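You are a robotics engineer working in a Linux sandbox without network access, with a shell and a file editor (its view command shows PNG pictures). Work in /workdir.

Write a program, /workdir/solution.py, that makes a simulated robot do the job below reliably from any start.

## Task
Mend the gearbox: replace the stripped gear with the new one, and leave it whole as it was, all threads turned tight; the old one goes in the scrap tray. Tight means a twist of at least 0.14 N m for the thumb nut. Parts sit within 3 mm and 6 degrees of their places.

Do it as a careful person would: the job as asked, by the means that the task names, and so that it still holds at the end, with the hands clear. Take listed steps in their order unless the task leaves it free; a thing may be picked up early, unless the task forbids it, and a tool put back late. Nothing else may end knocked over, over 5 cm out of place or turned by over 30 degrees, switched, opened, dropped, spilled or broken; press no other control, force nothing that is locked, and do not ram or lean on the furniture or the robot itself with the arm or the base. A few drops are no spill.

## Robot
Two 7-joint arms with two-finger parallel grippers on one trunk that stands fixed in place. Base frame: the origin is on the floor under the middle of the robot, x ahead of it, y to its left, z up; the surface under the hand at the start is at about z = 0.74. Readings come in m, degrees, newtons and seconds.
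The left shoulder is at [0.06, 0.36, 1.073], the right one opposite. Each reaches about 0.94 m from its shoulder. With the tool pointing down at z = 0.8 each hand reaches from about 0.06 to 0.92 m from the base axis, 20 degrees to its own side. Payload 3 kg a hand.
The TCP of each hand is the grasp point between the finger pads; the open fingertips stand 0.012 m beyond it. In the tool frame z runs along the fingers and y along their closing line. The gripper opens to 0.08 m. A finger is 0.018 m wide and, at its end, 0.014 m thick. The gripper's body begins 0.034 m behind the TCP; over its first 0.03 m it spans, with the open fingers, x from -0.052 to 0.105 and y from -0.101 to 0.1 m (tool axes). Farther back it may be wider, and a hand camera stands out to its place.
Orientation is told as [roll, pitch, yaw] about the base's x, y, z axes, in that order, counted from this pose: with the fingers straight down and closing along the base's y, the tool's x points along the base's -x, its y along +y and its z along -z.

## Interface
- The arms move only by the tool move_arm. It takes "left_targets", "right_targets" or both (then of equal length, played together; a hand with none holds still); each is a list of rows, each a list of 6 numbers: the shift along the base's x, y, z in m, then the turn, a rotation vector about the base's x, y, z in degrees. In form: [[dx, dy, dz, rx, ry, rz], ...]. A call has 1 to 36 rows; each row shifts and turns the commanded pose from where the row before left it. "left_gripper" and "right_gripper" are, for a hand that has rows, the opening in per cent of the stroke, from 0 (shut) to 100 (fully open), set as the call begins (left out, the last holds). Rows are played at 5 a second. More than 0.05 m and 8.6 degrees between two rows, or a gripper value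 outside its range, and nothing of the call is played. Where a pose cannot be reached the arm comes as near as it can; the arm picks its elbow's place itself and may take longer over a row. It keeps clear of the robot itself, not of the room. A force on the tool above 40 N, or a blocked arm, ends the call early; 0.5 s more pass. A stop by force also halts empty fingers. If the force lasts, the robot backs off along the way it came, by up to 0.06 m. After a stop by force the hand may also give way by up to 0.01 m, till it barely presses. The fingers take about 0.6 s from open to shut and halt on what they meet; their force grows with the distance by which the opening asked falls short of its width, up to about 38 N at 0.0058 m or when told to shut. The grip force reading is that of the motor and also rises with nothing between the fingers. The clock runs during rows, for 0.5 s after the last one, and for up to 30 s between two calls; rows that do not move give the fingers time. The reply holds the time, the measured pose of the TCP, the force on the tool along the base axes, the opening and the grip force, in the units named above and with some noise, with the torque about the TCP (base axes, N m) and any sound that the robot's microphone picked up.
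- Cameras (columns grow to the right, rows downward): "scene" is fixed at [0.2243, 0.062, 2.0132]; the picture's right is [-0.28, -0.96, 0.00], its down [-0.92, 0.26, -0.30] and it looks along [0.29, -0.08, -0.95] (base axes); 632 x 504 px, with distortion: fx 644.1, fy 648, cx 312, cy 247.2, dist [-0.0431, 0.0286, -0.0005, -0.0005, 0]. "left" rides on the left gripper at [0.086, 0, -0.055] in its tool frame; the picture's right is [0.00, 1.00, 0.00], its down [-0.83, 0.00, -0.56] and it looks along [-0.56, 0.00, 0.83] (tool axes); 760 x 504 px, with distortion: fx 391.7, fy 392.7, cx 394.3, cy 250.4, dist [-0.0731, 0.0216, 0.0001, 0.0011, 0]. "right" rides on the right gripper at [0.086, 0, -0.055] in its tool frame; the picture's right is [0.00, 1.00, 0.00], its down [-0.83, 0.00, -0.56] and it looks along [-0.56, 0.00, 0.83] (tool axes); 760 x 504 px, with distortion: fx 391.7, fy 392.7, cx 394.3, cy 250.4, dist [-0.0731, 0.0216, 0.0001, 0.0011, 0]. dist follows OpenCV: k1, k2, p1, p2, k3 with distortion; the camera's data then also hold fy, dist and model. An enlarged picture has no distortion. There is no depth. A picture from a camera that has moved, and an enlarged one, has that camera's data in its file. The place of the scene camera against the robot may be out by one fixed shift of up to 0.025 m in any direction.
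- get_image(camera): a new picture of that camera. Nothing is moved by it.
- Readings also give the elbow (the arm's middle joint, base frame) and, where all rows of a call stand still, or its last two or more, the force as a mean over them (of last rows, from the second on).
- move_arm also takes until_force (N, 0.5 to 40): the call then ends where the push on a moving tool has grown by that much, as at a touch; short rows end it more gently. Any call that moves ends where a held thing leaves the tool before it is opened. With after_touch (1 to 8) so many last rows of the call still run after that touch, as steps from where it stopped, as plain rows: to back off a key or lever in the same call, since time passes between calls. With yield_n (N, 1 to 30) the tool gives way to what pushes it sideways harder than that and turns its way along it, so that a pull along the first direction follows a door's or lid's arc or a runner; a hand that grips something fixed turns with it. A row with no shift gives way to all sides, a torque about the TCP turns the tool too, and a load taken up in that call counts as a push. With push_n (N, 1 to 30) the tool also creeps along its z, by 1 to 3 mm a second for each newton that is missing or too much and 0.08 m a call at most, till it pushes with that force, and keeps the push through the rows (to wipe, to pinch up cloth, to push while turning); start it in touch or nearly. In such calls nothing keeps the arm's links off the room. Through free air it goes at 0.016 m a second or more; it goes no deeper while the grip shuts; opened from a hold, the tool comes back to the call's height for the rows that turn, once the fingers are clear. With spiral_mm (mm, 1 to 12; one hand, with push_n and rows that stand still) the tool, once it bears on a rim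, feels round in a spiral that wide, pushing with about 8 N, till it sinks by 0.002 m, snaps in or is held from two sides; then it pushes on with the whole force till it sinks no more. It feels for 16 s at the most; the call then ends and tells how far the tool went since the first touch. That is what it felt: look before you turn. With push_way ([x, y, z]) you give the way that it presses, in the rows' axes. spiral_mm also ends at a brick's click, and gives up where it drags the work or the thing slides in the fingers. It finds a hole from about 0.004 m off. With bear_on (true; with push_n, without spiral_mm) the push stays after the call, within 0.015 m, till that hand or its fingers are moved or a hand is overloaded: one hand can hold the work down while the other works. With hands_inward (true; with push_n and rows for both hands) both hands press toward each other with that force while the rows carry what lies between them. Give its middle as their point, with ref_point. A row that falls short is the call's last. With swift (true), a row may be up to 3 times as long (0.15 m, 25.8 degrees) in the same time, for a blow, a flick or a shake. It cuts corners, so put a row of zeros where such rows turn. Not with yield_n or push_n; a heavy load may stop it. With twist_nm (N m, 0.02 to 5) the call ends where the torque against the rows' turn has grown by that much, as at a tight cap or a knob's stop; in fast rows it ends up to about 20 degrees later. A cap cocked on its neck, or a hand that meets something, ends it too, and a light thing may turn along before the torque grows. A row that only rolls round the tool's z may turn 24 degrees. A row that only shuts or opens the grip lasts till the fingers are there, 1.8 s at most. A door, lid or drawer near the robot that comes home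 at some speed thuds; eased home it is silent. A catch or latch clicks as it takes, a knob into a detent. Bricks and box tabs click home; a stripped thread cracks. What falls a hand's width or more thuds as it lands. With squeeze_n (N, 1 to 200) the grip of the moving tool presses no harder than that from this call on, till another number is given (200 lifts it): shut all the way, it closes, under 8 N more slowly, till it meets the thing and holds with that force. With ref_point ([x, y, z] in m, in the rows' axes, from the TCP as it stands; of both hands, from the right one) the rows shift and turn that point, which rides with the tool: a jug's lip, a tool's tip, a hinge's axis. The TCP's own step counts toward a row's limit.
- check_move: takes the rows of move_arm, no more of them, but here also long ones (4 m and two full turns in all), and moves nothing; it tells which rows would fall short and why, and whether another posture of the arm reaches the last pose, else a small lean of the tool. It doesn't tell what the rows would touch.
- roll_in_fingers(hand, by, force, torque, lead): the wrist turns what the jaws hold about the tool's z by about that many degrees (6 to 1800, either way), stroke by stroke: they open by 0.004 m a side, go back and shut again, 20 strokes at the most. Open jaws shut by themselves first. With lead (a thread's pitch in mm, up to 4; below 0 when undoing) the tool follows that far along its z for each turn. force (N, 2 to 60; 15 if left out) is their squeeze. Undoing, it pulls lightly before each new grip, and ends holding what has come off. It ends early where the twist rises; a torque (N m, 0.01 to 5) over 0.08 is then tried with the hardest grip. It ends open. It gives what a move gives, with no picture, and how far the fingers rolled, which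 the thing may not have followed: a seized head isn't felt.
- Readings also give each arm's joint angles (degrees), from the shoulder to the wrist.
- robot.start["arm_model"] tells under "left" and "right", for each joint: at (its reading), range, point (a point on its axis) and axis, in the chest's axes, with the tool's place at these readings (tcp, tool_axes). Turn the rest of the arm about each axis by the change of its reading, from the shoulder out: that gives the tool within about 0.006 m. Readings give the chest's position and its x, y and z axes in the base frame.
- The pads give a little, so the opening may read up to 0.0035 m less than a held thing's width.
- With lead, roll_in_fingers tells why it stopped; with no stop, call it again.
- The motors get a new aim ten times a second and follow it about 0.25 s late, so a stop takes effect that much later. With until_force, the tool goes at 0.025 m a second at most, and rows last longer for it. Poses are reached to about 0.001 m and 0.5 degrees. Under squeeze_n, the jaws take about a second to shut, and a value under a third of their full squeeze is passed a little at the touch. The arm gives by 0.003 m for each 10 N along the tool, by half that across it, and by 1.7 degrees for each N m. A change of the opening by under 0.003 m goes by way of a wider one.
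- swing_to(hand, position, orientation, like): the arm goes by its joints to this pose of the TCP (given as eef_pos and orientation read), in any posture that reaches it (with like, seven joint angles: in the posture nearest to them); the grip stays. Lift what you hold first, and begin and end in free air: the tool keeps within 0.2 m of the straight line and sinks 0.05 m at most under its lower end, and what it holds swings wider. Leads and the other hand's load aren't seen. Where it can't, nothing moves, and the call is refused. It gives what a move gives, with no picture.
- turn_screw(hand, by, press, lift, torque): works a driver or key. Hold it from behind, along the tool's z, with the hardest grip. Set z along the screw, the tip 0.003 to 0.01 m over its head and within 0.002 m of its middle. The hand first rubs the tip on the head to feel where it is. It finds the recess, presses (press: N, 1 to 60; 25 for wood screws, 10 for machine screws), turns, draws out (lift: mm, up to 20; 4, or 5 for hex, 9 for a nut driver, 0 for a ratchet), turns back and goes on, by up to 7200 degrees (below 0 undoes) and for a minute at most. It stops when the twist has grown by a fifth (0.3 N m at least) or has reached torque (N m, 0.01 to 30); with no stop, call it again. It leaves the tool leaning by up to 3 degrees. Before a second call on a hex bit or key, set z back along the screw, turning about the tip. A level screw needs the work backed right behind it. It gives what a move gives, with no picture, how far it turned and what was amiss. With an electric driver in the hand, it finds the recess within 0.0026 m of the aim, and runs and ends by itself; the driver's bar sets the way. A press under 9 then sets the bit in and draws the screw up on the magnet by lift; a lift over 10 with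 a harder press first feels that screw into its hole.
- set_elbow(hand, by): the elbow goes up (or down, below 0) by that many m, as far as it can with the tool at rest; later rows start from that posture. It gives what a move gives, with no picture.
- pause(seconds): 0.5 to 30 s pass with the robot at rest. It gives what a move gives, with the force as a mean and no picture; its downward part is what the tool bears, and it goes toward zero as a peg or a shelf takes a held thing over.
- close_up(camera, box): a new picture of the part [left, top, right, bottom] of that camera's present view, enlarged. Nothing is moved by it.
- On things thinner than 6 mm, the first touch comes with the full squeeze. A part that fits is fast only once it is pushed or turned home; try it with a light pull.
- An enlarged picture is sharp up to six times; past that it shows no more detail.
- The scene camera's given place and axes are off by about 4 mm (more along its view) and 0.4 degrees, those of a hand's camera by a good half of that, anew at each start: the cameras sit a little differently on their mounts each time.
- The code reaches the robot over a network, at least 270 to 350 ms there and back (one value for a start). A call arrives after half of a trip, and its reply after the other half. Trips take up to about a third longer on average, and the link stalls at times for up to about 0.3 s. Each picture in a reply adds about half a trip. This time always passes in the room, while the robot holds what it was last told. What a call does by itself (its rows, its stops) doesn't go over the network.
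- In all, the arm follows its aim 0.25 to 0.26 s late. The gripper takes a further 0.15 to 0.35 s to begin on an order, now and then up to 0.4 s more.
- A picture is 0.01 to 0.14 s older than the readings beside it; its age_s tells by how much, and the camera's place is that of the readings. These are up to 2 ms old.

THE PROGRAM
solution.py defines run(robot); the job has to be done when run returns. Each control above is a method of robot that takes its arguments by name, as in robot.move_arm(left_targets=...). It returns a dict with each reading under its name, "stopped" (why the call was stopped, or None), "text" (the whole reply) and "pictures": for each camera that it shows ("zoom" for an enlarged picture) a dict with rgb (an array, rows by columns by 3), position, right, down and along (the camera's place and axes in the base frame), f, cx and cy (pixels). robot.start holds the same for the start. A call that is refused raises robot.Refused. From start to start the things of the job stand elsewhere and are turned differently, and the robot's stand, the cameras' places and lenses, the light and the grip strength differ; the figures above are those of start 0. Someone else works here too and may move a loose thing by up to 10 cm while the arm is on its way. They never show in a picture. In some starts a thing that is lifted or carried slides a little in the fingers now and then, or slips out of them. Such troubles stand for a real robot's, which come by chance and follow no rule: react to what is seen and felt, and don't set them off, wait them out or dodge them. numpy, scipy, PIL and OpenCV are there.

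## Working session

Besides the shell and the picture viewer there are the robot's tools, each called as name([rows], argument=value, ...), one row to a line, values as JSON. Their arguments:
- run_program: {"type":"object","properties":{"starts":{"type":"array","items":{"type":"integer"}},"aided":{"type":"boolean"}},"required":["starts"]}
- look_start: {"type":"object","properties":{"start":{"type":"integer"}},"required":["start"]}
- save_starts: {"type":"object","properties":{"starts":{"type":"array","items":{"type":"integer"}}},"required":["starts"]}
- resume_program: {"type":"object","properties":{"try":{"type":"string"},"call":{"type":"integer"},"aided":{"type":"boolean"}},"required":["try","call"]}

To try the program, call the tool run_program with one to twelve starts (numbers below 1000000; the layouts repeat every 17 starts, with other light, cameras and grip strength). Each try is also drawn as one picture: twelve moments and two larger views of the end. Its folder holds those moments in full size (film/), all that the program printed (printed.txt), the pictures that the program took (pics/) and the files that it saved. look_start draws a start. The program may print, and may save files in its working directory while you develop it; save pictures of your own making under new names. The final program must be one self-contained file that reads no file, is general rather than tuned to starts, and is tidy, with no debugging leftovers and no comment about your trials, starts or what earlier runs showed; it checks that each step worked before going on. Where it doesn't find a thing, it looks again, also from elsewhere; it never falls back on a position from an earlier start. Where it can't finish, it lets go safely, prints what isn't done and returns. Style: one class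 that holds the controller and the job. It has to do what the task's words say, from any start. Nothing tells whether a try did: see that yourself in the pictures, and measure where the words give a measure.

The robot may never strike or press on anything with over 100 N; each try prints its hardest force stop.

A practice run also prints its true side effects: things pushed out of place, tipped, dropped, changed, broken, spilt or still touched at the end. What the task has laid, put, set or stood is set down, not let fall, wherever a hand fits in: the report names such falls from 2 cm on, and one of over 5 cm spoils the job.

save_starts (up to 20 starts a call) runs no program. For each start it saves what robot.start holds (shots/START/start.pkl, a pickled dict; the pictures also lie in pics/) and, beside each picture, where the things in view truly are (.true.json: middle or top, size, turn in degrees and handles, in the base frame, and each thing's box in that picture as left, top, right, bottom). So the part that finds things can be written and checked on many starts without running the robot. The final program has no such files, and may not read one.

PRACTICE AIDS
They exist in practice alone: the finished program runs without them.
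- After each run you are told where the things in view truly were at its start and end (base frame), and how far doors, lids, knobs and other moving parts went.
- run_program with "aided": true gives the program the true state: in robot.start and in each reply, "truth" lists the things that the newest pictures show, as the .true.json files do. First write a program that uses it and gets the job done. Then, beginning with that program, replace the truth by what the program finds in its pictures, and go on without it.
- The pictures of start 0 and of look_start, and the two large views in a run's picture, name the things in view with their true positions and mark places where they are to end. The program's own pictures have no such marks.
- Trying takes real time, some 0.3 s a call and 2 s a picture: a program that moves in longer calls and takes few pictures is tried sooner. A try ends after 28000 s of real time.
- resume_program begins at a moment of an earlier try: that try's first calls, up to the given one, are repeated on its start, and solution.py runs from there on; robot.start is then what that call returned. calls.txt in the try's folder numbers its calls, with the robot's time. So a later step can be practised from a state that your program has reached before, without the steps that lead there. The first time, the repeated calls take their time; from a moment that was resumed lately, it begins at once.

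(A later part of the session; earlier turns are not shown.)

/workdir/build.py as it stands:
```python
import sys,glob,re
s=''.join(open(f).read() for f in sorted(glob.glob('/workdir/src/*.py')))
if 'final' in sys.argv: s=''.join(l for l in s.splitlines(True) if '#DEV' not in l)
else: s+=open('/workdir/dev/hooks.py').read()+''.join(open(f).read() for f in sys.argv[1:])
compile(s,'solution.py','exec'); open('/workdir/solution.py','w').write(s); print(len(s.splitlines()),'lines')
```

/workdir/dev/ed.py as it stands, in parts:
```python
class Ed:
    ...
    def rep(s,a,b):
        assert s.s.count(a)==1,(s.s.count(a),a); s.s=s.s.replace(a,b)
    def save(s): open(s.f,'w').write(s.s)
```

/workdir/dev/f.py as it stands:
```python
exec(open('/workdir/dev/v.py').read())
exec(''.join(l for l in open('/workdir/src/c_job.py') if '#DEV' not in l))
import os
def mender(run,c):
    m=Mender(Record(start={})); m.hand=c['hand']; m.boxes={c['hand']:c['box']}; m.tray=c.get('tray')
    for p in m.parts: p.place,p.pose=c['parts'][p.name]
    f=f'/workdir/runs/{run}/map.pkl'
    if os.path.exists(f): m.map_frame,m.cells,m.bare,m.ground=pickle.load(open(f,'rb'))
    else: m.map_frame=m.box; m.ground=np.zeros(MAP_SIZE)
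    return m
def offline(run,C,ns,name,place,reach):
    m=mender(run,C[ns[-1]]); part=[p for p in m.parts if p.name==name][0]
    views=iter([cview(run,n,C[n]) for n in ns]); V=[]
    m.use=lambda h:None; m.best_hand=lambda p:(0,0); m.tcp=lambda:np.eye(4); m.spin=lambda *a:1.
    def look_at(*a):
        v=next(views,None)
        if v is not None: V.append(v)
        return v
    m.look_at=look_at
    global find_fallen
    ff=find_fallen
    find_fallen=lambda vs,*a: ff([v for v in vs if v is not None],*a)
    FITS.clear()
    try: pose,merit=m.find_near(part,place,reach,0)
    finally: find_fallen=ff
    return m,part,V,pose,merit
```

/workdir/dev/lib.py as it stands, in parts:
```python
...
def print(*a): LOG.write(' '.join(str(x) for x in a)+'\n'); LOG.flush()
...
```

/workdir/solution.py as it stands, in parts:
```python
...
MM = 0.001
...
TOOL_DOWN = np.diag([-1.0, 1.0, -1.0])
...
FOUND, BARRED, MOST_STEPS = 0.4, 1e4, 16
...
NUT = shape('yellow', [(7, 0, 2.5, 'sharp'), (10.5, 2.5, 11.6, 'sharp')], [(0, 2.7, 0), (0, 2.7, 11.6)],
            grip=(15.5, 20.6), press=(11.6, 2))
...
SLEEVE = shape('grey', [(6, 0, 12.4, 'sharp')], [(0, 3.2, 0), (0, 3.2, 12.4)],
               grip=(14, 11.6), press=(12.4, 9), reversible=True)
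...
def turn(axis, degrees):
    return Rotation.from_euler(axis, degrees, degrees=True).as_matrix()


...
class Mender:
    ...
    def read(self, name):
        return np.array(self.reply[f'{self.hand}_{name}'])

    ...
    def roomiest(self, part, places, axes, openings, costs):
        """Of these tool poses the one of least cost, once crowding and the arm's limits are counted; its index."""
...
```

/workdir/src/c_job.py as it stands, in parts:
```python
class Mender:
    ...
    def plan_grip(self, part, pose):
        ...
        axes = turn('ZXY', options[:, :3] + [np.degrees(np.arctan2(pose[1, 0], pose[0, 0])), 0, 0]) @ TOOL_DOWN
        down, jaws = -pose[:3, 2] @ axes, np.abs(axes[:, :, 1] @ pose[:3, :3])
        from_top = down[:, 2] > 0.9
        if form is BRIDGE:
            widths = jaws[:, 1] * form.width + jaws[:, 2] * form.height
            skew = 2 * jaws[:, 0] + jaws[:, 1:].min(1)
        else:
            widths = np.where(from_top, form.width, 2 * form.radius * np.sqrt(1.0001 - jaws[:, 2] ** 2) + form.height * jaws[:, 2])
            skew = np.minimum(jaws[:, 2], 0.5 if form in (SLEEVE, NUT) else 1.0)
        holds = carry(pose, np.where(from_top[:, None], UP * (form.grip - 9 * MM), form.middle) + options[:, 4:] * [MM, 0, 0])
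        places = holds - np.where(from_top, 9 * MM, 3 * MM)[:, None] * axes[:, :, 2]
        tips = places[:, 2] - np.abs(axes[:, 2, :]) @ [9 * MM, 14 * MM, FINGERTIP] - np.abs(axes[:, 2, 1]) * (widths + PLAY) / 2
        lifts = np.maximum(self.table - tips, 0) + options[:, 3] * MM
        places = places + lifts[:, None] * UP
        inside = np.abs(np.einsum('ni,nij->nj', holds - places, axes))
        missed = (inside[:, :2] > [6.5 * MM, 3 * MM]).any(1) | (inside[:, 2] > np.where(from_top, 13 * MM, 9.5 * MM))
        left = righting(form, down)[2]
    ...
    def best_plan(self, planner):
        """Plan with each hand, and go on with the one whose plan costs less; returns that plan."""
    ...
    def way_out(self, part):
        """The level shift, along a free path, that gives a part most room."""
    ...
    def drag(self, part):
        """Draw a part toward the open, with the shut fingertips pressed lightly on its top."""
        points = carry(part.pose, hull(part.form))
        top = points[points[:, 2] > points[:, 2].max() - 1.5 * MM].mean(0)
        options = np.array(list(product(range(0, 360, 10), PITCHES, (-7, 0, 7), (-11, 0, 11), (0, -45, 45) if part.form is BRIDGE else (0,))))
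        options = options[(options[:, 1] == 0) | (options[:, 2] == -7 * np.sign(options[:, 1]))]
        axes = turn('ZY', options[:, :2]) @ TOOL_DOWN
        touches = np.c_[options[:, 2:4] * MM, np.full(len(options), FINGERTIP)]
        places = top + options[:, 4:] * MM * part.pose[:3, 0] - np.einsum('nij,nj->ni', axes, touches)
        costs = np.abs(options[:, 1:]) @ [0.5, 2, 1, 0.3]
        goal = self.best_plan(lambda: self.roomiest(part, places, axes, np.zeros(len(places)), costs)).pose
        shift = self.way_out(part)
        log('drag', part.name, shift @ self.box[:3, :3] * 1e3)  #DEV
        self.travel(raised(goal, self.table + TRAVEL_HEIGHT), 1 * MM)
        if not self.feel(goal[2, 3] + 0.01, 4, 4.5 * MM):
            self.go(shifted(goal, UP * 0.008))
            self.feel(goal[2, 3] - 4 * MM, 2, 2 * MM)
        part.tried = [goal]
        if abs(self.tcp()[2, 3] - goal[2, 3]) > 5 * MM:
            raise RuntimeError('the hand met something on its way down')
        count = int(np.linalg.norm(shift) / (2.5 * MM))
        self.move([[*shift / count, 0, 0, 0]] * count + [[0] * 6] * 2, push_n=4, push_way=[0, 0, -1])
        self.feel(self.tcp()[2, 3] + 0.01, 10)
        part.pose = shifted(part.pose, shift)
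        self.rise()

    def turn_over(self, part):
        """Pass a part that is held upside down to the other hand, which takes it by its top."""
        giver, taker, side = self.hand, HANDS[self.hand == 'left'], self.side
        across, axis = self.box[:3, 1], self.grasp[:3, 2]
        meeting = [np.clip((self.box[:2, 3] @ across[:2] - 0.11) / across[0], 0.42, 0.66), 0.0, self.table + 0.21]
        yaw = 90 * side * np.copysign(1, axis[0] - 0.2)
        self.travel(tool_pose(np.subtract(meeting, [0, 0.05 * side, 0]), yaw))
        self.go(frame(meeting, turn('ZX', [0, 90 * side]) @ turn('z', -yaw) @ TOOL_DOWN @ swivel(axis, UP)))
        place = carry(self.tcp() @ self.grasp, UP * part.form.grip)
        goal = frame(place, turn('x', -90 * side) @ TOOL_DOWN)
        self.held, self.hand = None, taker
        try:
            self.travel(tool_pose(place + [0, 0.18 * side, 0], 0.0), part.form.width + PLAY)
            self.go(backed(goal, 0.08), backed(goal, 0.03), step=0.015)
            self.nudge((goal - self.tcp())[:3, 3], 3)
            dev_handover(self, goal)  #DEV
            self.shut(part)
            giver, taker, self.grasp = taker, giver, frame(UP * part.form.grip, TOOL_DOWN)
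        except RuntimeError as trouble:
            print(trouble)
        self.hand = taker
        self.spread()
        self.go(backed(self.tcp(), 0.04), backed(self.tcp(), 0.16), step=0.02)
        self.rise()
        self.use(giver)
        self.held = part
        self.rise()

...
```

```bash
cd /workdir && cat dev/ed.py && cat dev/drop.py && cat dev/seed.py && cat dev/hooks.py
```

```text
class Ed:
    def __init__(s,f): s.f='/workdir/src/'+{'a':'a_head.py','b':'b_vision.py','c':'c_job.py'}[f]; s.s=open(s.f).read()
    def swap(s,first,nxt,new):
        a=s.s.index(first); b=s.s.index(nxt,a+1); s.s=s.s[:a]+new+s.s[b:]
    def rep(s,a,b):
        assert s.s.count(a)==1,(s.s.count(a),a); s.s=s.s.replace(a,b)
    def save(s): open(s.f,'w').write(s.s)

# ---- experiment: let parts fall near the gearbox, and leave the rest to the program
RNG = np.random.default_rng(int(time.time() * 1000) % 100000)
DROPPED = set()
_cv = dev_convey
def dev_convey(m, poses):
    _cv(m, poses)
    part = m.held
    near = [apart(p, m.box @ part.seat) < 0.09 for p in poses]
    key = (part.name, near[0])
    if m.askew or key in DROPPED or not (near[0] or near[-1]) or len(poses) < 8 or RNG.random() > CHANCE: return
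    DROPPED.add(key)
    k = int(RNG.choice(np.flatnonzero(near)))
    m.go(*poses[:k + 1:2], poses[k], step=0.03)
    m.held = None
    at = carry(np.linalg.inv(m.box), m.tcp()[:3, 3]) * 1e3
    m.move(m.rows_to(poses[k + 1:k + 7:2] or [poses[k]], 0.03), float(m.read('grip_width')) + 4 * MM)
    part.pose, part.place = m.tcp() @ m.grasp, 'lost'
    log('DROP', part.name, at)
    raise RuntimeError('let fall')
CHANCE = 0.5

# ---- experiment: seed the free fit with the true middle, to practise the handling and to collect pictures
def find_fallen(views, form, places, others, could_lie):
    m = DEV.m; part = [p for p in m.parts if p.name == DEV.part][0]
    key = {'horn': 'round horn', 'right nut': 'thumb nut', 'left nut': 'thumb nut', 'bridge': 'red bridge', 'sleeve': 'spacer sleeve'}.get(part.name, part.name)
    ts = [t for n in sorted(DEV.ctx)[-4:] for t in DEV.ctx[n]['truth'] if t['name'] == key and 'centre' in t]
    ts = [t for t in ts if not any(f is form and np.linalg.norm(at[:3, 3] - t['centre']) < 0.015 for f, at in others)]
    if not ts: return None, 0.0
    t = ts[0]; c = np.array(t['centre'])
    if form is BRIDGE:
        axes = [a for s in (-20, -10, 0, 10, 20) for a in attitudes(form, turn('ZY', [t['yaw'], s])[:, 0])]
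    else:
        axes = attitudes(form, None)
    tl = min(t['tilt'], 180 - t['tilt']) if form.reversible else t['tilt']
    axes = [a for a in axes if abs(tilt(a) - tl) < 12]
    best, most = None, -1e9
    for mid_axes in [axes]:
        middle = c - (UP * (form.height / 2) - form.middle) * np.cos(np.radians(tl))
        for pose, support in fit_freely(views, form, middle, mid_axes, others if form is BRIDGE else ()):
            score = (support - 0.4).sum() - 20 * np.linalg.norm(carry(pose, UP * form.height / 2) - c) / MM - 3 * abs(tilt(pose) - tl)
            if score > most: best, most = pose, score
    return best, 0.9
_ask = Mender.ask
def ask(self, *a, **k):
    if DEV.n > 1400 and not getattr(DEV, 'capped', 0): DEV.capped = 1; raise LookupError('dev cap')
    return _ask(self, *a, **k)
Mender.ask = ask

# ---------------------------------------------------------------- development hooks
import pickle, re, time, traceback
np.set_printoptions(precision=2, suppress=True, linewidth=200)
LOG = open('log.txt', 'w')
DEV = Record(n=0, truth={}, robot=None, ctx={}, m=None)


def log(*a):
    LOG.write(' '.join(f'{x:.2f}' if isinstance(x, (float, np.floating)) else str(x) for x in a) + '\n'); LOG.flush()


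class Proxy:
    def __init__(s, robot):
        s.r, s.start, s.Refused = robot, robot.start, robot.Refused

    def __getattr__(s, name):
        def call(**k):
            DEV.n += 1
            try:
                r = getattr(s.r, name)(**k)
            except Exception as e:
                log(DEV.n, name, 'REFUSED', e); DEV.n -= 1; raise
            if 'truth' in r and r.get('pictures'):
                T = r['truth']; DEV.truth = T['things'] if isinstance(T, dict) else T
            DEV.last = r
            m = DEV.m
            if name in ('get_image',) or m is None or m.hand not in m.boxes: return r
            h = m.hand; I = np.linalg.inv(m.box)
            txt = [l for l in r['text'].split('\n') if not l.startswith(('left_', 'right_', 'chest', 'time_s', 'left joints', 'right joints', 'truth', 'stops so', 'stopped'))]
            opt = ' '.join(f'{a.split("_")[-1 if "grip" in a else 0]}={b:.3g}' for a, b in k.items() if isinstance(b, (int, float)))
            log(f"  {DEV.n} {r['time_s']} {h[0]}{len(k.get(h + '_targets', []))} {opt}", np.round(carry(I, r[h + '_eef_pos'] + m.offsets[h]) * 1e3, 1), f"y{r[h + '_orientation'][2]} j{r[h + '_joint angles'][-1]:.0f}",
                f"F{np.round(I[:3, :3] @ r[h + '_contact_force']).astype(int)} T{r[h + '_torque'][2]} w{r[h + '_grip_width'] * 1e3:.1f} g{r[h + '_grip_force']:.0f}", str(r['stopped'] or '').replace('the force on the tool', 'F').replace('stopped in ', '')[:150], *txt)
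            return r
        return call


def dev_wrap(robot):
    init = Mender.__init__
    def hooked(self, r):
        init(self, r); DEV.m = self
    Mender.__init__ = hooked
    return Proxy(robot)


def true_of(m, part, near):
    key = {'horn': 'round horn', 'right nut': 'thumb nut', 'left nut': 'thumb nut', 'bridge': 'red bridge', 'sleeve': 'spacer sleeve'}.get(part.name, part.name)
    c = [t for t in DEV.truth if t['name'] == key and 'centre' in t]
    return min(c, key=lambda t: np.linalg.norm(t['centre'] - near)) if c else None


def dev_look(m, view):
    import sys
    why = [f.name for f in traceback.extract_stack() if f.name in ('calibrate', 'locate', 'locate_tray', 'take_off', 'pick_up', 'thread_on', 'survey', 'dev_held', 'lay', 'find_near', 'rescue', 'turn_over', 'dev_drop')]
    P = DEV.last['pictures'][m.hand]
    cv2.imwrite(f'v{DEV.n:04d}.jpg', P['rgb'][:, :, ::-1], [cv2.IMWRITE_JPEG_QUALITY, 96, cv2.IMWRITE_JPEG_SAMPLING_FACTOR, cv2.IMWRITE_JPEG_SAMPLING_FACTOR_444])
    DEV.ctx[DEV.n] = dict(why=why[-1] if why else '', P={k: v for k, v in P.items() if k != 'rgb'}, mount=m.mounts[m.hand], hand=m.hand, tcp=m.tcp(), width=float(m.read('grip_width')),
                          box=m.boxes.get(m.hand), held=m.held and m.held.name, grasp=None if m.grasp is None else m.grasp.copy(), truth=DEV.truth,
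                          parts={p.name: (p.place, p.pose) for p in m.parts}, offset=m.offsets[m.hand].copy(), part=getattr(DEV, 'part', None), tray=m.tray)
    pickle.dump(DEV.ctx, open('ctx.pkl', 'wb'))
    log(f'  {DEV.n} look', why[-1:], 'offset', m.offsets[m.hand] * 1e3)
    if m.held:
        p = m.tcp() @ m.grasp; c = carry(p, UP * m.held.form.height / 2); t = true_of(m, m.held, c)
        if t: log('    TRUE in hand', m.held.name, m.tcp()[:3, :3].T @ (t['centre'] - c + m.offsets[m.hand]) * 1e3, 'tilt', t['tilt'], 'yaw', round(wrap(t['yaw'] - heading(p))))


def dev_held(m, tag):
    if m.held and tag in DEV_LOOKS:
        keep = m.offsets[m.hand].copy(); log('  #', tag); m.look(); DEV.ctx[DEV.n]['tag'] = tag; m.offsets[m.hand] = keep


def dev_convey(m, poses):
    log('convey', ' '.join(str(np.round(carry(np.linalg.inv(m.box), p[:3, 3]) * 1e3).astype(int)).replace(' ', ',').replace(',,', ',').replace(',,', ',').replace('[,', '[') for p in poses[::4] + poses[-1:]))


def dev_map(m, name):
    pickle.dump((m.map_frame, m.cells, m.bare, m.ground), open('map.pkl', 'wb')); h = m.relief(None, m.cells); im = np.dstack([m.bare * 90, np.clip(h * 2000, 0, 255), (h > 0) * 120]).astype(np.uint8)[::-1]
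    cv2.imwrite(f'map_{name}.png', cv2.resize(im, None, fx=3, fy=3, interpolation=cv2.INTER_NEAREST))


def dev_fit(*a): pass


def dev_found(m, part, place, reach, pose, merit):
    c = place if pose is None else carry(pose, UP * part.form.height / 2)
    ns = sorted(DEV.ctx)[-4:]
    ts = [t for n in ns for t in DEV.ctx[n]['truth']]
    DEV.truth, keep = ts, DEV.truth
    t = true_of(m, part, c); DEV.truth = keep
    DEV.ctx[ns[-1]]['found'] = dict(ns=ns, place=place, reach=reach, pose=pose, merit=merit)
    pickle.dump(DEV.ctx, open('ctx.pkl', 'wb'))
    I = np.linalg.inv(m.box)
    log('FOUND', ns[-1], part.name, 'merit', merit, 'at', carry(I, c) * 1e3, 'tilt', None if pose is None else tilt(pose), '| true', t and carry(I, t['centre']) * 1e3, t and t['tilt'])


def dev_handover(m, goal):
    log('handover miss', (np.linalg.inv(goal) @ m.tcp())[:3, 3] * 1e3)
    m.held = None; keep = m.offsets[m.hand].copy(); m.look(); m.offsets[m.hand] = keep


def dev_end(robot):
    log('cpu', time.process_time())


DEV_LOOKS = ()
_step = Mender.step_toward
def _named(self, part, place):
    DEV.part = part.name
    return _step(self, part, place)
Mender.step_toward = _named
```

```bash
cd /workdir && python - <<'E'
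exec(open('/workdir/dev/ed.py').read())
e=Ed('c')
e.rep("yaw = 90 * side * np.copysign(1, axis[0] - 0.2)","yaw = -90 * side * np.copysign(1, axis[0] + 0.2)")
e.rep("turn('ZX', [0, 90 * side]) @ turn('z', -yaw) @ TOOL_DOWN","turn('XZ', [90 * side, yaw]) @ TOOL_DOWN")
e.rep("0.5 if form in (SLEEVE, NUT) else 1.0","0.5 if form.radius < 12 * MM else 1.0")
e.rep("""        goal = self.best_plan(lambda: self.roomiest(part, places, axes, np.zeros(len(places)), costs)).pose
        shift = self.way_out(part)
""","""        plan = self.best_plan(lambda: self.roomiest(part, places, axes, np.zeros(len(places)), costs))
        if plan.cost >= BARRED:
            raise LookupError(f'the {part.name} lies out of reach')
        goal, shift = plan.pose, self.way_out(part)
""")
e.save()
E
python build.py final && python -m pyflakes solution.py; python -c "
import solution as s, numpy as np
print(np.allclose(s.turn('XZ',[90,30]), s.turn('x',90)@s.turn('z',30)))"; cat /tmp/bench1.txt | wc -l
```

```text
1747 lines
True
0
python3.13: No module named pyflakes
```

run_program(starts=[100,101,102,103])

```text
start 100: the program ran to its end; ended at 952 s after 495 calls; force stops 0; side effects: none; picture: runs/022_start100/film.png
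truly, at the start (base frame, m): new gear middle [0.594, -0.117, 0.749], turned 169.0 degrees; spacer sleeve middle [0.732, -0.019, 0.796], turned -103.0 degrees; blue gear middle [0.725, -0.051, 0.792], turned -103.0 degrees; output gear middle [0.718, -0.083, 0.81], turned -103.0 degrees; red bridge middle [0.725, -0.051, 0.81], turned -103.0 degrees; thumb nut middle [0.745, 0.039, 0.822], turned -103.0 degrees; thumb nut middle [0.705, -0.141, 0.822], turned -103.0 degrees; round horn middle [0.718, -0.083, 0.826], turned -103.0 degrees; stripped gear middle [0.732, -0.019, 0.781], turned -103.0 degrees; scrap tray top [0.609, 0.035, 0.744], turned -159.0 degrees; lithium cell middle [0.605, -0.425, 0.778], turned -103.0 degrees; lithium cell middle [0.566, -0.416, 0.778], turned -103.0 degrees; lithium cell middle [0.527, -0.407, 0.778], turned -103.0 degrees; scrap tray middle [0.609, 0.035, 0.751], turned -159.0 degrees; lithium cell middle [0.594, -0.471, 0.778], turned -103.0 degrees; lithium cell middle [0.555, -0.463, 0.778], turned -103.0 degrees
truly, at the end (base frame, m): new gear middle [0.732, -0.019, 0.781], turned 146.0 degrees; blue gear middle [0.725, -0.051, 0.792], turned 117.0 degrees; output gear middle [0.718, -0.083, 0.81], turned -112.0 degrees; red bridge middle [0.725, -0.05, 0.81], turned -103.0 degrees; thumb nut middle [0.745, 0.039, 0.822], turned 6.0 degrees; thumb nut middle [0.705, -0.141, 0.822], turned 28.0 degrees; round horn middle [0.718, -0.083, 0.826], turned -102.0 degrees; stripped gear middle [0.611, 0.04, 0.753], turned -88.0 degrees; scrap tray top [0.609, 0.035, 0.744], turned -159.0 degrees; lithium cell middle [0.477, -0.445, 0.778], turned -103.0 degrees; lithium cell middle [0.516, -0.454, 0.778], turned -103.0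 degrees; lithium cell middle [0.555, -0.463, 0.778], turned -103.0 degrees; lithium cell middle [0.488, -0.398, 0.778], turned -103.0 degrees; pack lid middle [0.447, -0.624, 0.749], turned -103.0 degrees; lithium cell middle [0.527, -0.407, 0.778], turned -103.0 degrees; lithium cell middle [0.594, -0.471, 0.778], turned -103.0 degrees
The gearbox is mended.

start 101: the program ran to its end; ended at 1033 s after 528 calls; force stops 0; side effects: none; picture: runs/022_start101/film.png
truly, at the start (base frame, m): new gear middle [0.611, -0.114, 0.749], turned 119.0 degrees; blue gear middle [0.725, -0.001, 0.792], turned -103.0 degrees; output gear middle [0.718, -0.033, 0.81], turned -103.0 degrees; red bridge middle [0.725, -0.001, 0.81], turned -103.0 degrees; thumb nut middle [0.745, 0.089, 0.822], turned -103.0 degrees; thumb nut middle [0.705, -0.091, 0.822], turned -103.0 degrees; round horn middle [0.718, -0.033, 0.826], turned -103.0 degrees; stripped gear middle [0.732, 0.031, 0.781], turned -103.0 degrees; scrap tray top [0.657, 0.199, 0.744], turned -103.0 degrees; motor driver module middle [0.67, 0.405, 0.76], turned -13.0 degrees; scrap tray middle [0.657, 0.199, 0.751], turned -103.0 degrees; red fuse middle [0.73, 0.392, 0.758], turned -13.0 degrees; radio module middle [0.682, 0.458, 0.761], turned -103.0 degrees; regulator module middle [0.742, 0.444, 0.76], turned 77.0 degrees; terminal plug middle [0.694, 0.511, 0.759], turned -103.0 degrees; lithium cell middle [0.566, -0.366, 0.778], turned -103.0 degrees
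truly, at the end (base frame, m): new gear middle [0.732, 0.031, 0.781], turned 121.0 degrees; blue gear middle [0.725, -0.001, 0.792], turned -102.0 degrees; output gear middle [0.718, -0.033, 0.81], turned -103.0 degrees; red bridge middle [0.725, 0.0, 0.81], turned -103.0 degrees; thumb nut middle [0.745, 0.089, 0.822], turned 5.0 degrees; thumb nut middle [0.705, -0.091, 0.822], turned 18.0 degrees; round horn middle [0.718, -0.033, 0.826], turned -103.0 degrees; stripped gear middle [0.657, 0.196, 0.753], turned -57.0 degrees; scrap tray top [0.657, 0.199, 0.744], turned -103.0 degrees; pack lid middle [0.447, -0.574, 0.749], turned -103.0 degrees; lithium cell middle [0.477, -0.395, 0.778], turned -103.0 degrees; lithium cell middle [0.516, -0.404, 0.778], turned -103.0 degrees; orange frame middle [0.535, -0.594, 0.749], turned -103.0 degrees; lithium cell middle [0.555, -0.413, 0.778], turned -103.0 degrees; lithium cell middle [0.488, -0.348, 0.778], turned -103.0 degrees; lithium cell middle [0.594, -0.421, 0.778], turned -103.0 degrees
The gearbox is mended.

start 102: the program ran to its end; ended at 1097 s after 535 calls; force stops 0; side effects: none; picture: runs/022_start102/film.png
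truly, at the start (base frame, m): new gear middle [0.726, -0.148, 0.749], turned 80.0 degrees; blue gear middle [0.675, -0.001, 0.792], turned -103.0 degrees; output gear middle [0.668, -0.033, 0.81], turned -103.0 degrees; red bridge middle [0.675, -0.001, 0.81], turned -103.0 degrees; thumb nut middle [0.695, 0.089, 0.822], turned -103.0 degrees; thumb nut middle [0.655, -0.09, 0.822], turned -103.0 degrees; round horn middle [0.668, -0.033, 0.826], turned -103.0 degrees; stripped gear middle [0.682, 0.032, 0.781], turned -103.0 degrees; scrap tray top [0.531, 0.032, 0.744], turned 157.0 degrees; lithium cell middle [0.555, -0.374, 0.778], turned -103.0 degrees; lithium cell middle [0.516, -0.366, 0.778], turned -103.0 degrees; lithium cell middle [0.477, -0.357, 0.778], turned -103.0 degrees; lithium cell middle [0.544, -0.421, 0.778], turned -103.0 degrees; lithium cell middle [0.505, -0.412, 0.778], turned -103.0 degrees; lithium cell middle [0.466, -0.404, 0.778], turned -103.0 degrees; lithium cell middle [0.438, -0.348, 0.778], turned -103.0 degrees
truly, at the end (base frame, m): new gear middle [0.682, 0.031, 0.781], turned 134.0 degrees; blue gear middle [0.675, -0.001, 0.792], turned -102.0 degrees; output gear middle [0.667, -0.033, 0.81], turned -54.0 degrees; red bridge middle [0.675, -0.001, 0.81], turned -103.0 degrees; thumb nut middle [0.695, 0.089, 0.822], turned -4.0 degrees; thumb nut middle [0.655, -0.09, 0.822], turned -10.0 degrees; round horn middle [0.667, -0.033, 0.826], turned -103.0 degrees; stripped gear middle [0.531, 0.035, 0.753], turned -118.0 degrees; scrap tray top [0.531, 0.033, 0.744], turned 157.0 degrees; pack lid middle [0.397, -0.574, 0.749], turned -103.0 degrees; lithium cell middle [0.466, -0.404, 0.778], turned -103.0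 degrees; lithium cell middle [0.427, -0.395, 0.778], turned -103.0 degrees; orange frame middle [0.485, -0.593, 0.749], turned -103.0 degrees; lithium cell middle [0.505, -0.412, 0.778], turned -103.0 degrees; lithium cell middle [0.544, -0.421, 0.778], turned -103.0 degrees; lithium cell middle [0.477, -0.357, 0.778], turned -103.0 degrees
the output gear slipped out of the fingers; trying again
The gearbox is mended.

start 103: the program ran to its end; ended at 958 s after 492 calls; force stops 0; side effects: none; picture: runs/022_start103/film.png
truly, at the start (base frame, m): new gear middle [0.561, -0.188, 0.749], turned 82.0 degrees; blue gear middle [0.675, -0.101, 0.792], turned -103.0 degrees; output gear middle [0.668, -0.133, 0.81], turned -103.0 degrees; red bridge middle [0.675, -0.101, 0.81], turned -103.0 degrees; thumb nut middle [0.695, -0.011, 0.822], turned -103.0 degrees; thumb nut middle [0.655, -0.19, 0.822], turned -103.0 degrees; round horn middle [0.668, -0.133, 0.826], turned -103.0 degrees; stripped gear middle [0.682, -0.068, 0.781], turned -103.0 degrees; scrap tray top [0.744, 0.075, 0.744], turned 43.0 degrees; lithium cell middle [0.438, -0.448, 0.778], turned -103.0 degrees; lithium cell middle [0.477, -0.457, 0.778], turned -103.0 degrees; red fuse middle [0.68, 0.292, 0.758], turned -13.0 degrees; motor driver module middle [0.62, 0.305, 0.76], turned -13.0 degrees; lithium cell middle [0.516, -0.466, 0.778], turned -103.0 degrees; radio module middle [0.632, 0.358, 0.761], turned -103.0 degrees; regulator module middle [0.692, 0.344, 0.76], turned 77.0 degrees
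truly, at the end (base frame, m): new gear middle [0.682, -0.069, 0.781], turned 101.0 degrees; spacer sleeve middle [0.682, -0.068, 0.796], turned -81.0 degrees; blue gear middle [0.675, -0.1, 0.792], turned -103.0 degrees; output gear middle [0.668, -0.133, 0.81], turned -103.0 degrees; red bridge middle [0.675, -0.1, 0.81], turned -103.0 degrees; thumb nut middle [0.695, -0.011, 0.822], turned -77.0 degrees; thumb nut middle [0.655, -0.19, 0.822], turned 25.0 degrees; round horn middle [0.668, -0.133, 0.826], turned -103.0 degrees; stripped gear middle [0.742, 0.069, 0.753], turned -88.0 degrees; scrap tray top [0.744, 0.075, 0.744], turned 43.0 degrees; lithium cell middle [0.427, -0.495, 0.778], turned -103.0 degrees; lithium cell middle [0.466, -0.504, 0.778], turned -103.0 degrees; lithium cell middle [0.505, -0.512, 0.778], turned -103.0 degrees; lithium cell middle [0.438, -0.448, 0.778], turned -103.0 degrees; lithium cell middle [0.477, -0.457, 0.778], turned -103.0 degrees; lithium cell middle [0.516, -0.466, 0.778], turned -103.0 degrees
The gearbox is mended.
```

```bash
cd /workdir && cp solution.py dev/final_v1.py && cat /tmp/bench1.txt | wc -l; cat runs/022_start102/printed.txt; ls runs/022_start102
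```

```text
0
the output gear slipped out of the fingers; trying again
The gearbox is mended.
calls.txt
film
film.png
pics
printed.txt
solution.py
```

View /workdir/runs/022_start102/film.png

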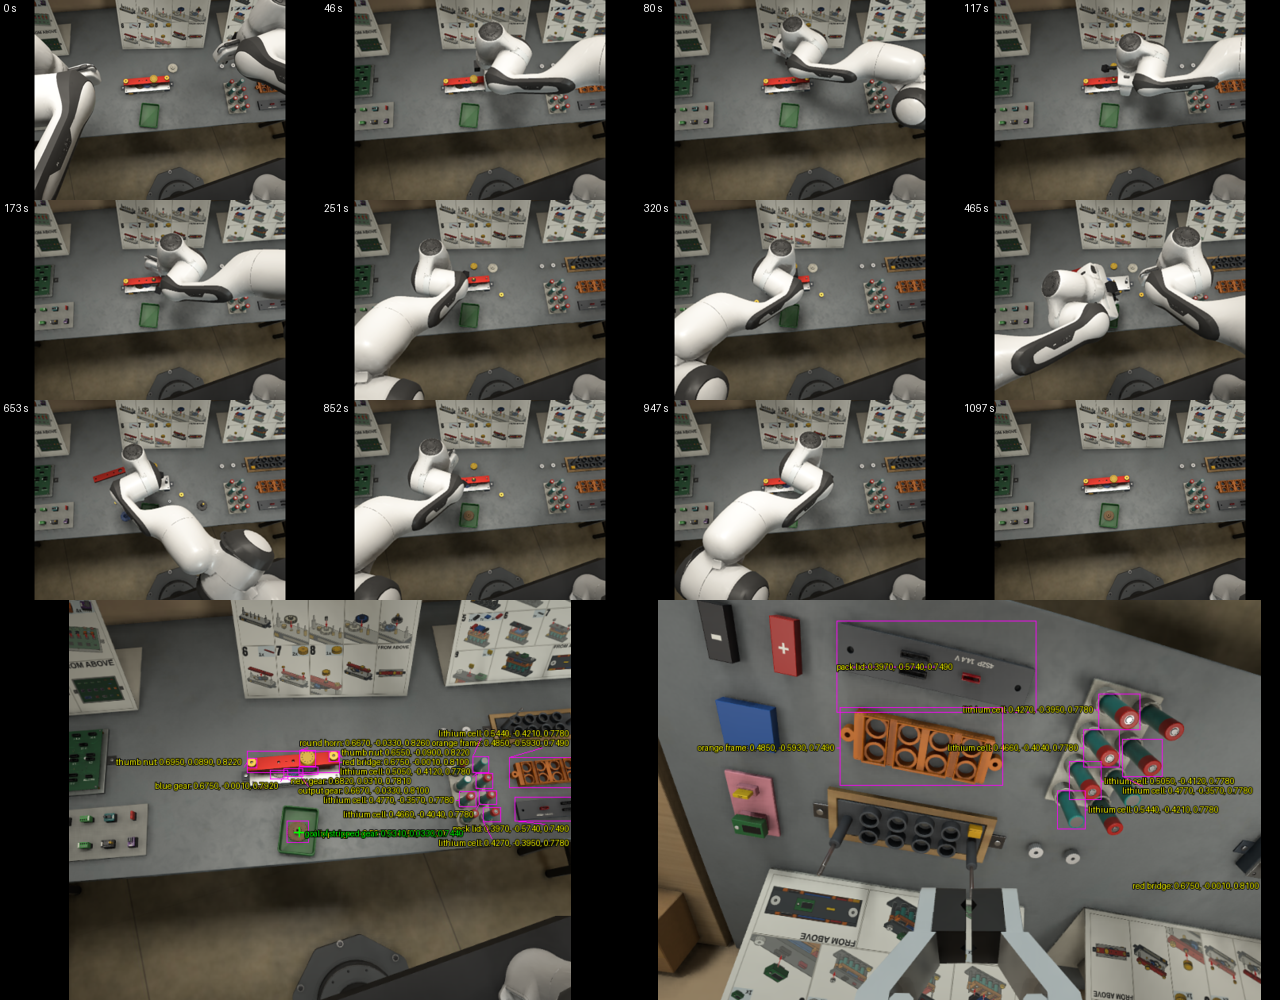

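```bash
cd /workdir && cat dev/bench.py; ps aux | grep bench | head -3; ls -la dev/bench.txt /tmp/bench1.txt; sleep 420; wc -l /tmp/bench1.txt
```

```text
import os; os.environ['OMP_NUM_THREADS']=os.environ['OPENBLAS_NUM_THREADS']='1'
exec(open('/workdir/dev/f.py').read())
cv2.setNumThreads(1)
from multiprocessing import Pool
THR=0.25; cases=pickle.load(open('/workdir/dev/cases.pkl','rb')); CT={}
def one(i):
    c=cases[i]; C=CT.get(c['run']) or CT.setdefault(c['run'],ctx(c['run'])); t0=time.process_time()
    m,part,V,pose,merit=offline(c['run'],C,c['ns'],c['name'],c['place'],c['reach'])
    t=c['t']; err=dt=None
    if pose is not None and t:
        err=np.linalg.norm(carry(pose,UP*part.form.height/2)-t['centre'])*1e3
        f=(lambda a:min(a,180-a)) if part.form.reversible else (lambda a:a); dt=abs(f(tilt(pose))-f(t['tilt']))
    good=err is not None and err<4.5 and dt<12
    tag=('ok ' if good and merit>THR else 'LOW' if good else 'BAD') if c['inside'] else ('FP ' if merit>THR and not good else 'abs')
    at=None if not t else (carry(np.linalg.inv(m.box),t['centre'])*1e3).round().astype(int).tolist()
    rival=max([f[4] for f in FITS if t and np.linalg.norm(carry(f[1],UP*part.form.height/2)-t['centre'])>part.form.radius]+[0])
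    return tag,f"{tag} {i} {c['run'][:3]}_{c['run'][9:]}:{c['n']} {c['name']} r{c['reach']} {at} t{t and t['tilt']} m{merit:.2f} rival{rival:.2f} e{-1 if err is None else err:.1f} dt{-1 if dt is None else dt:.0f} {time.process_time()-t0:.0f}s",merit,time.process_time()-t0
if __name__=='__main__':
    ids=[int(a) for a in sys.argv[1:] if a.isdigit()] or range(len(cases))
    with Pool(2) as p: R=p.map(one,ids,1)
    open('/workdir/dev/bench.txt','w').write('\n'.join(r[1] for r in R)+'\n')
    for r in R:
        if r[0] not in ('ok ','abs') or len(R)<25: print(r[1])
    print({k:sum(r[0]==k for r in R) for k in ('ok ','LOW','BAD','FP ','abs')},'cpu mean/max',np.mean([r[3] for r in R]).round(1),np.max([r[3] for r in R]).round(1))
    print('ok merits',np.sort([r[2] for r in R if r[0]=='ok '])[:12],'absent merits',np.sort([r[2] for r in R if r[0]=='abs'])[-8:])
-rw-r--r-- 1 agent agent    0 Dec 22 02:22 /tmp/bench1.txt
-rw-r--r-- 1 agent agent 6956 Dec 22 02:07 dev/bench.txt
16 /tmp/bench1.txt
```

```bash
cd /workdir && cat /tmp/bench1.txt; grep -c . dev/bench.txt; grep sleeve dev/bench.txt; grep '^ok' dev/bench.txt | awk '{for(i=1;i<=NF;i++) if($i ~ /^rival/) print $i}' | sort | tail -12 | tr '\n' ' '
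```

```text
BAD 2 019_15:194 bridge r0.12 [22, 84, 6] t0 m0.32 rival0.29 e9.1 dt34 33s
BAD 3 019_15:207 bridge r0.03 [22, 84, 6] t0 m0.39 rival0.39 e45.7 dt63 32s
FP  8 019_15:280 output gear r0.18 [29, -67, 20] t0 m0.32 rival0.23 e8.9 dt119 52s
FP  19 019_15:528 new gear r0.18 [-35, 5, 77] t41 m0.26 rival0.26 e145.2 dt37 84s
BAD 22 019_15:654 new gear r0.03 [-37, 5, 75] t41 m0.31 rival0.18 e10.6 dt100 32s
BAD 43 020_2:348 sleeve r0.12 [-70, -50, 6] t90 m0.41 rival0.31 e3.6 dt29 28s
BAD 45 020_3:71 horn r0.03 [174, -98, 6] t180 m0.48 rival0.00 e4.5 dt162 7s
BAD 60 020_3:625 sleeve r0.12 [-18, -151, 10] t90 m0.35 rival0.34 e4.8 dt19 27s
BAD 61 020_3:637 sleeve r0.03 [-18, -151, 10] t90 m0.22 rival0.22 e10.5 dt0 8s
BAD 62 020_3:654 sleeve r0.12 [-21, -154, 10] t90 m0.39 rival0.39 e119.6 dt42 30s
BAD 66 020_5:209 bridge r0.12 [12, -96, 7] t180 m0.28 rival0.28 e32.5 dt88 43s
BAD 67 020_5:221 bridge r0.03 [12, -96, 7] t180 m0.34 rival0.34 e39.9 dt82 37s
BAD 78 020_5:497 sleeve r0.12 [-32, 59, 7] t90 m0.36 rival0.36 e93.5 dt15 33s
BAD 82 020_7:126 right nut r0.03 [231, 82, 6] t180 m0.74 rival0.00 e2.1 dt170 5s
{'ok ': 76, 'LOW': 0, 'BAD': 12, 'FP ': 2, 'abs': 10} cpu mean/max 28.9 283.6
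ok merits [0.29 0.33 0.35 0.45 0.45 0.48 0.51 0.52 0.54 0.54 0.54 0.54] absent merits [0.17 0.18 0.21 0.21 0.23 0.37 0.43 0.54]
100
ok  42 020_2:305 sleeve r0.12 [-58, -53, 6] t90 m0.45 rival0.32 e1.5 dt1 33s
BAD 43 020_2:348 sleeve r0.12 [-70, -50, 6] t90 m0.41 rival0.31 e3.6 dt29 28s
BAD 60 020_3:625 sleeve r0.12 [-18, -151, 10] t90 m0.35 rival0.34 e4.8 dt19 27s
BAD 61 020_3:637 sleeve r0.03 [-18, -151, 10] t90 m0.22 rival0.22 e10.5 dt0 8s
BAD 62 020_3:654 sleeve r0.12 [-21, -154, 10] t90 m0.39 rival0.39 e119.6 dt42 30s
BAD 78 020_5:497 sleeve r0.12 [-32, 59, 7] t90 m0.36 rival0.36 e93.5 dt15 33s
ok  79 020_5:511 sleeve r0.03 [-32, 58, 7] t90 m0.29 rival0.28 e2.1 dt0 12s
ok  80 020_5:628 sleeve r0.12 [-22, 61, 7] t90 m0.33 rival0.28 e2.2 dt6 37s
ok  91 020_7:464 sleeve r0.12 [-33, 0, 57] t0 m0.35 rival0.34 e0.7 dt1 36s
rival0.28 rival0.28 rival0.28 rival0.29 rival0.32 rival0.32 rival0.34 rival0.35 rival0.36 rival0.36 rival0.46 rival0.46 
```

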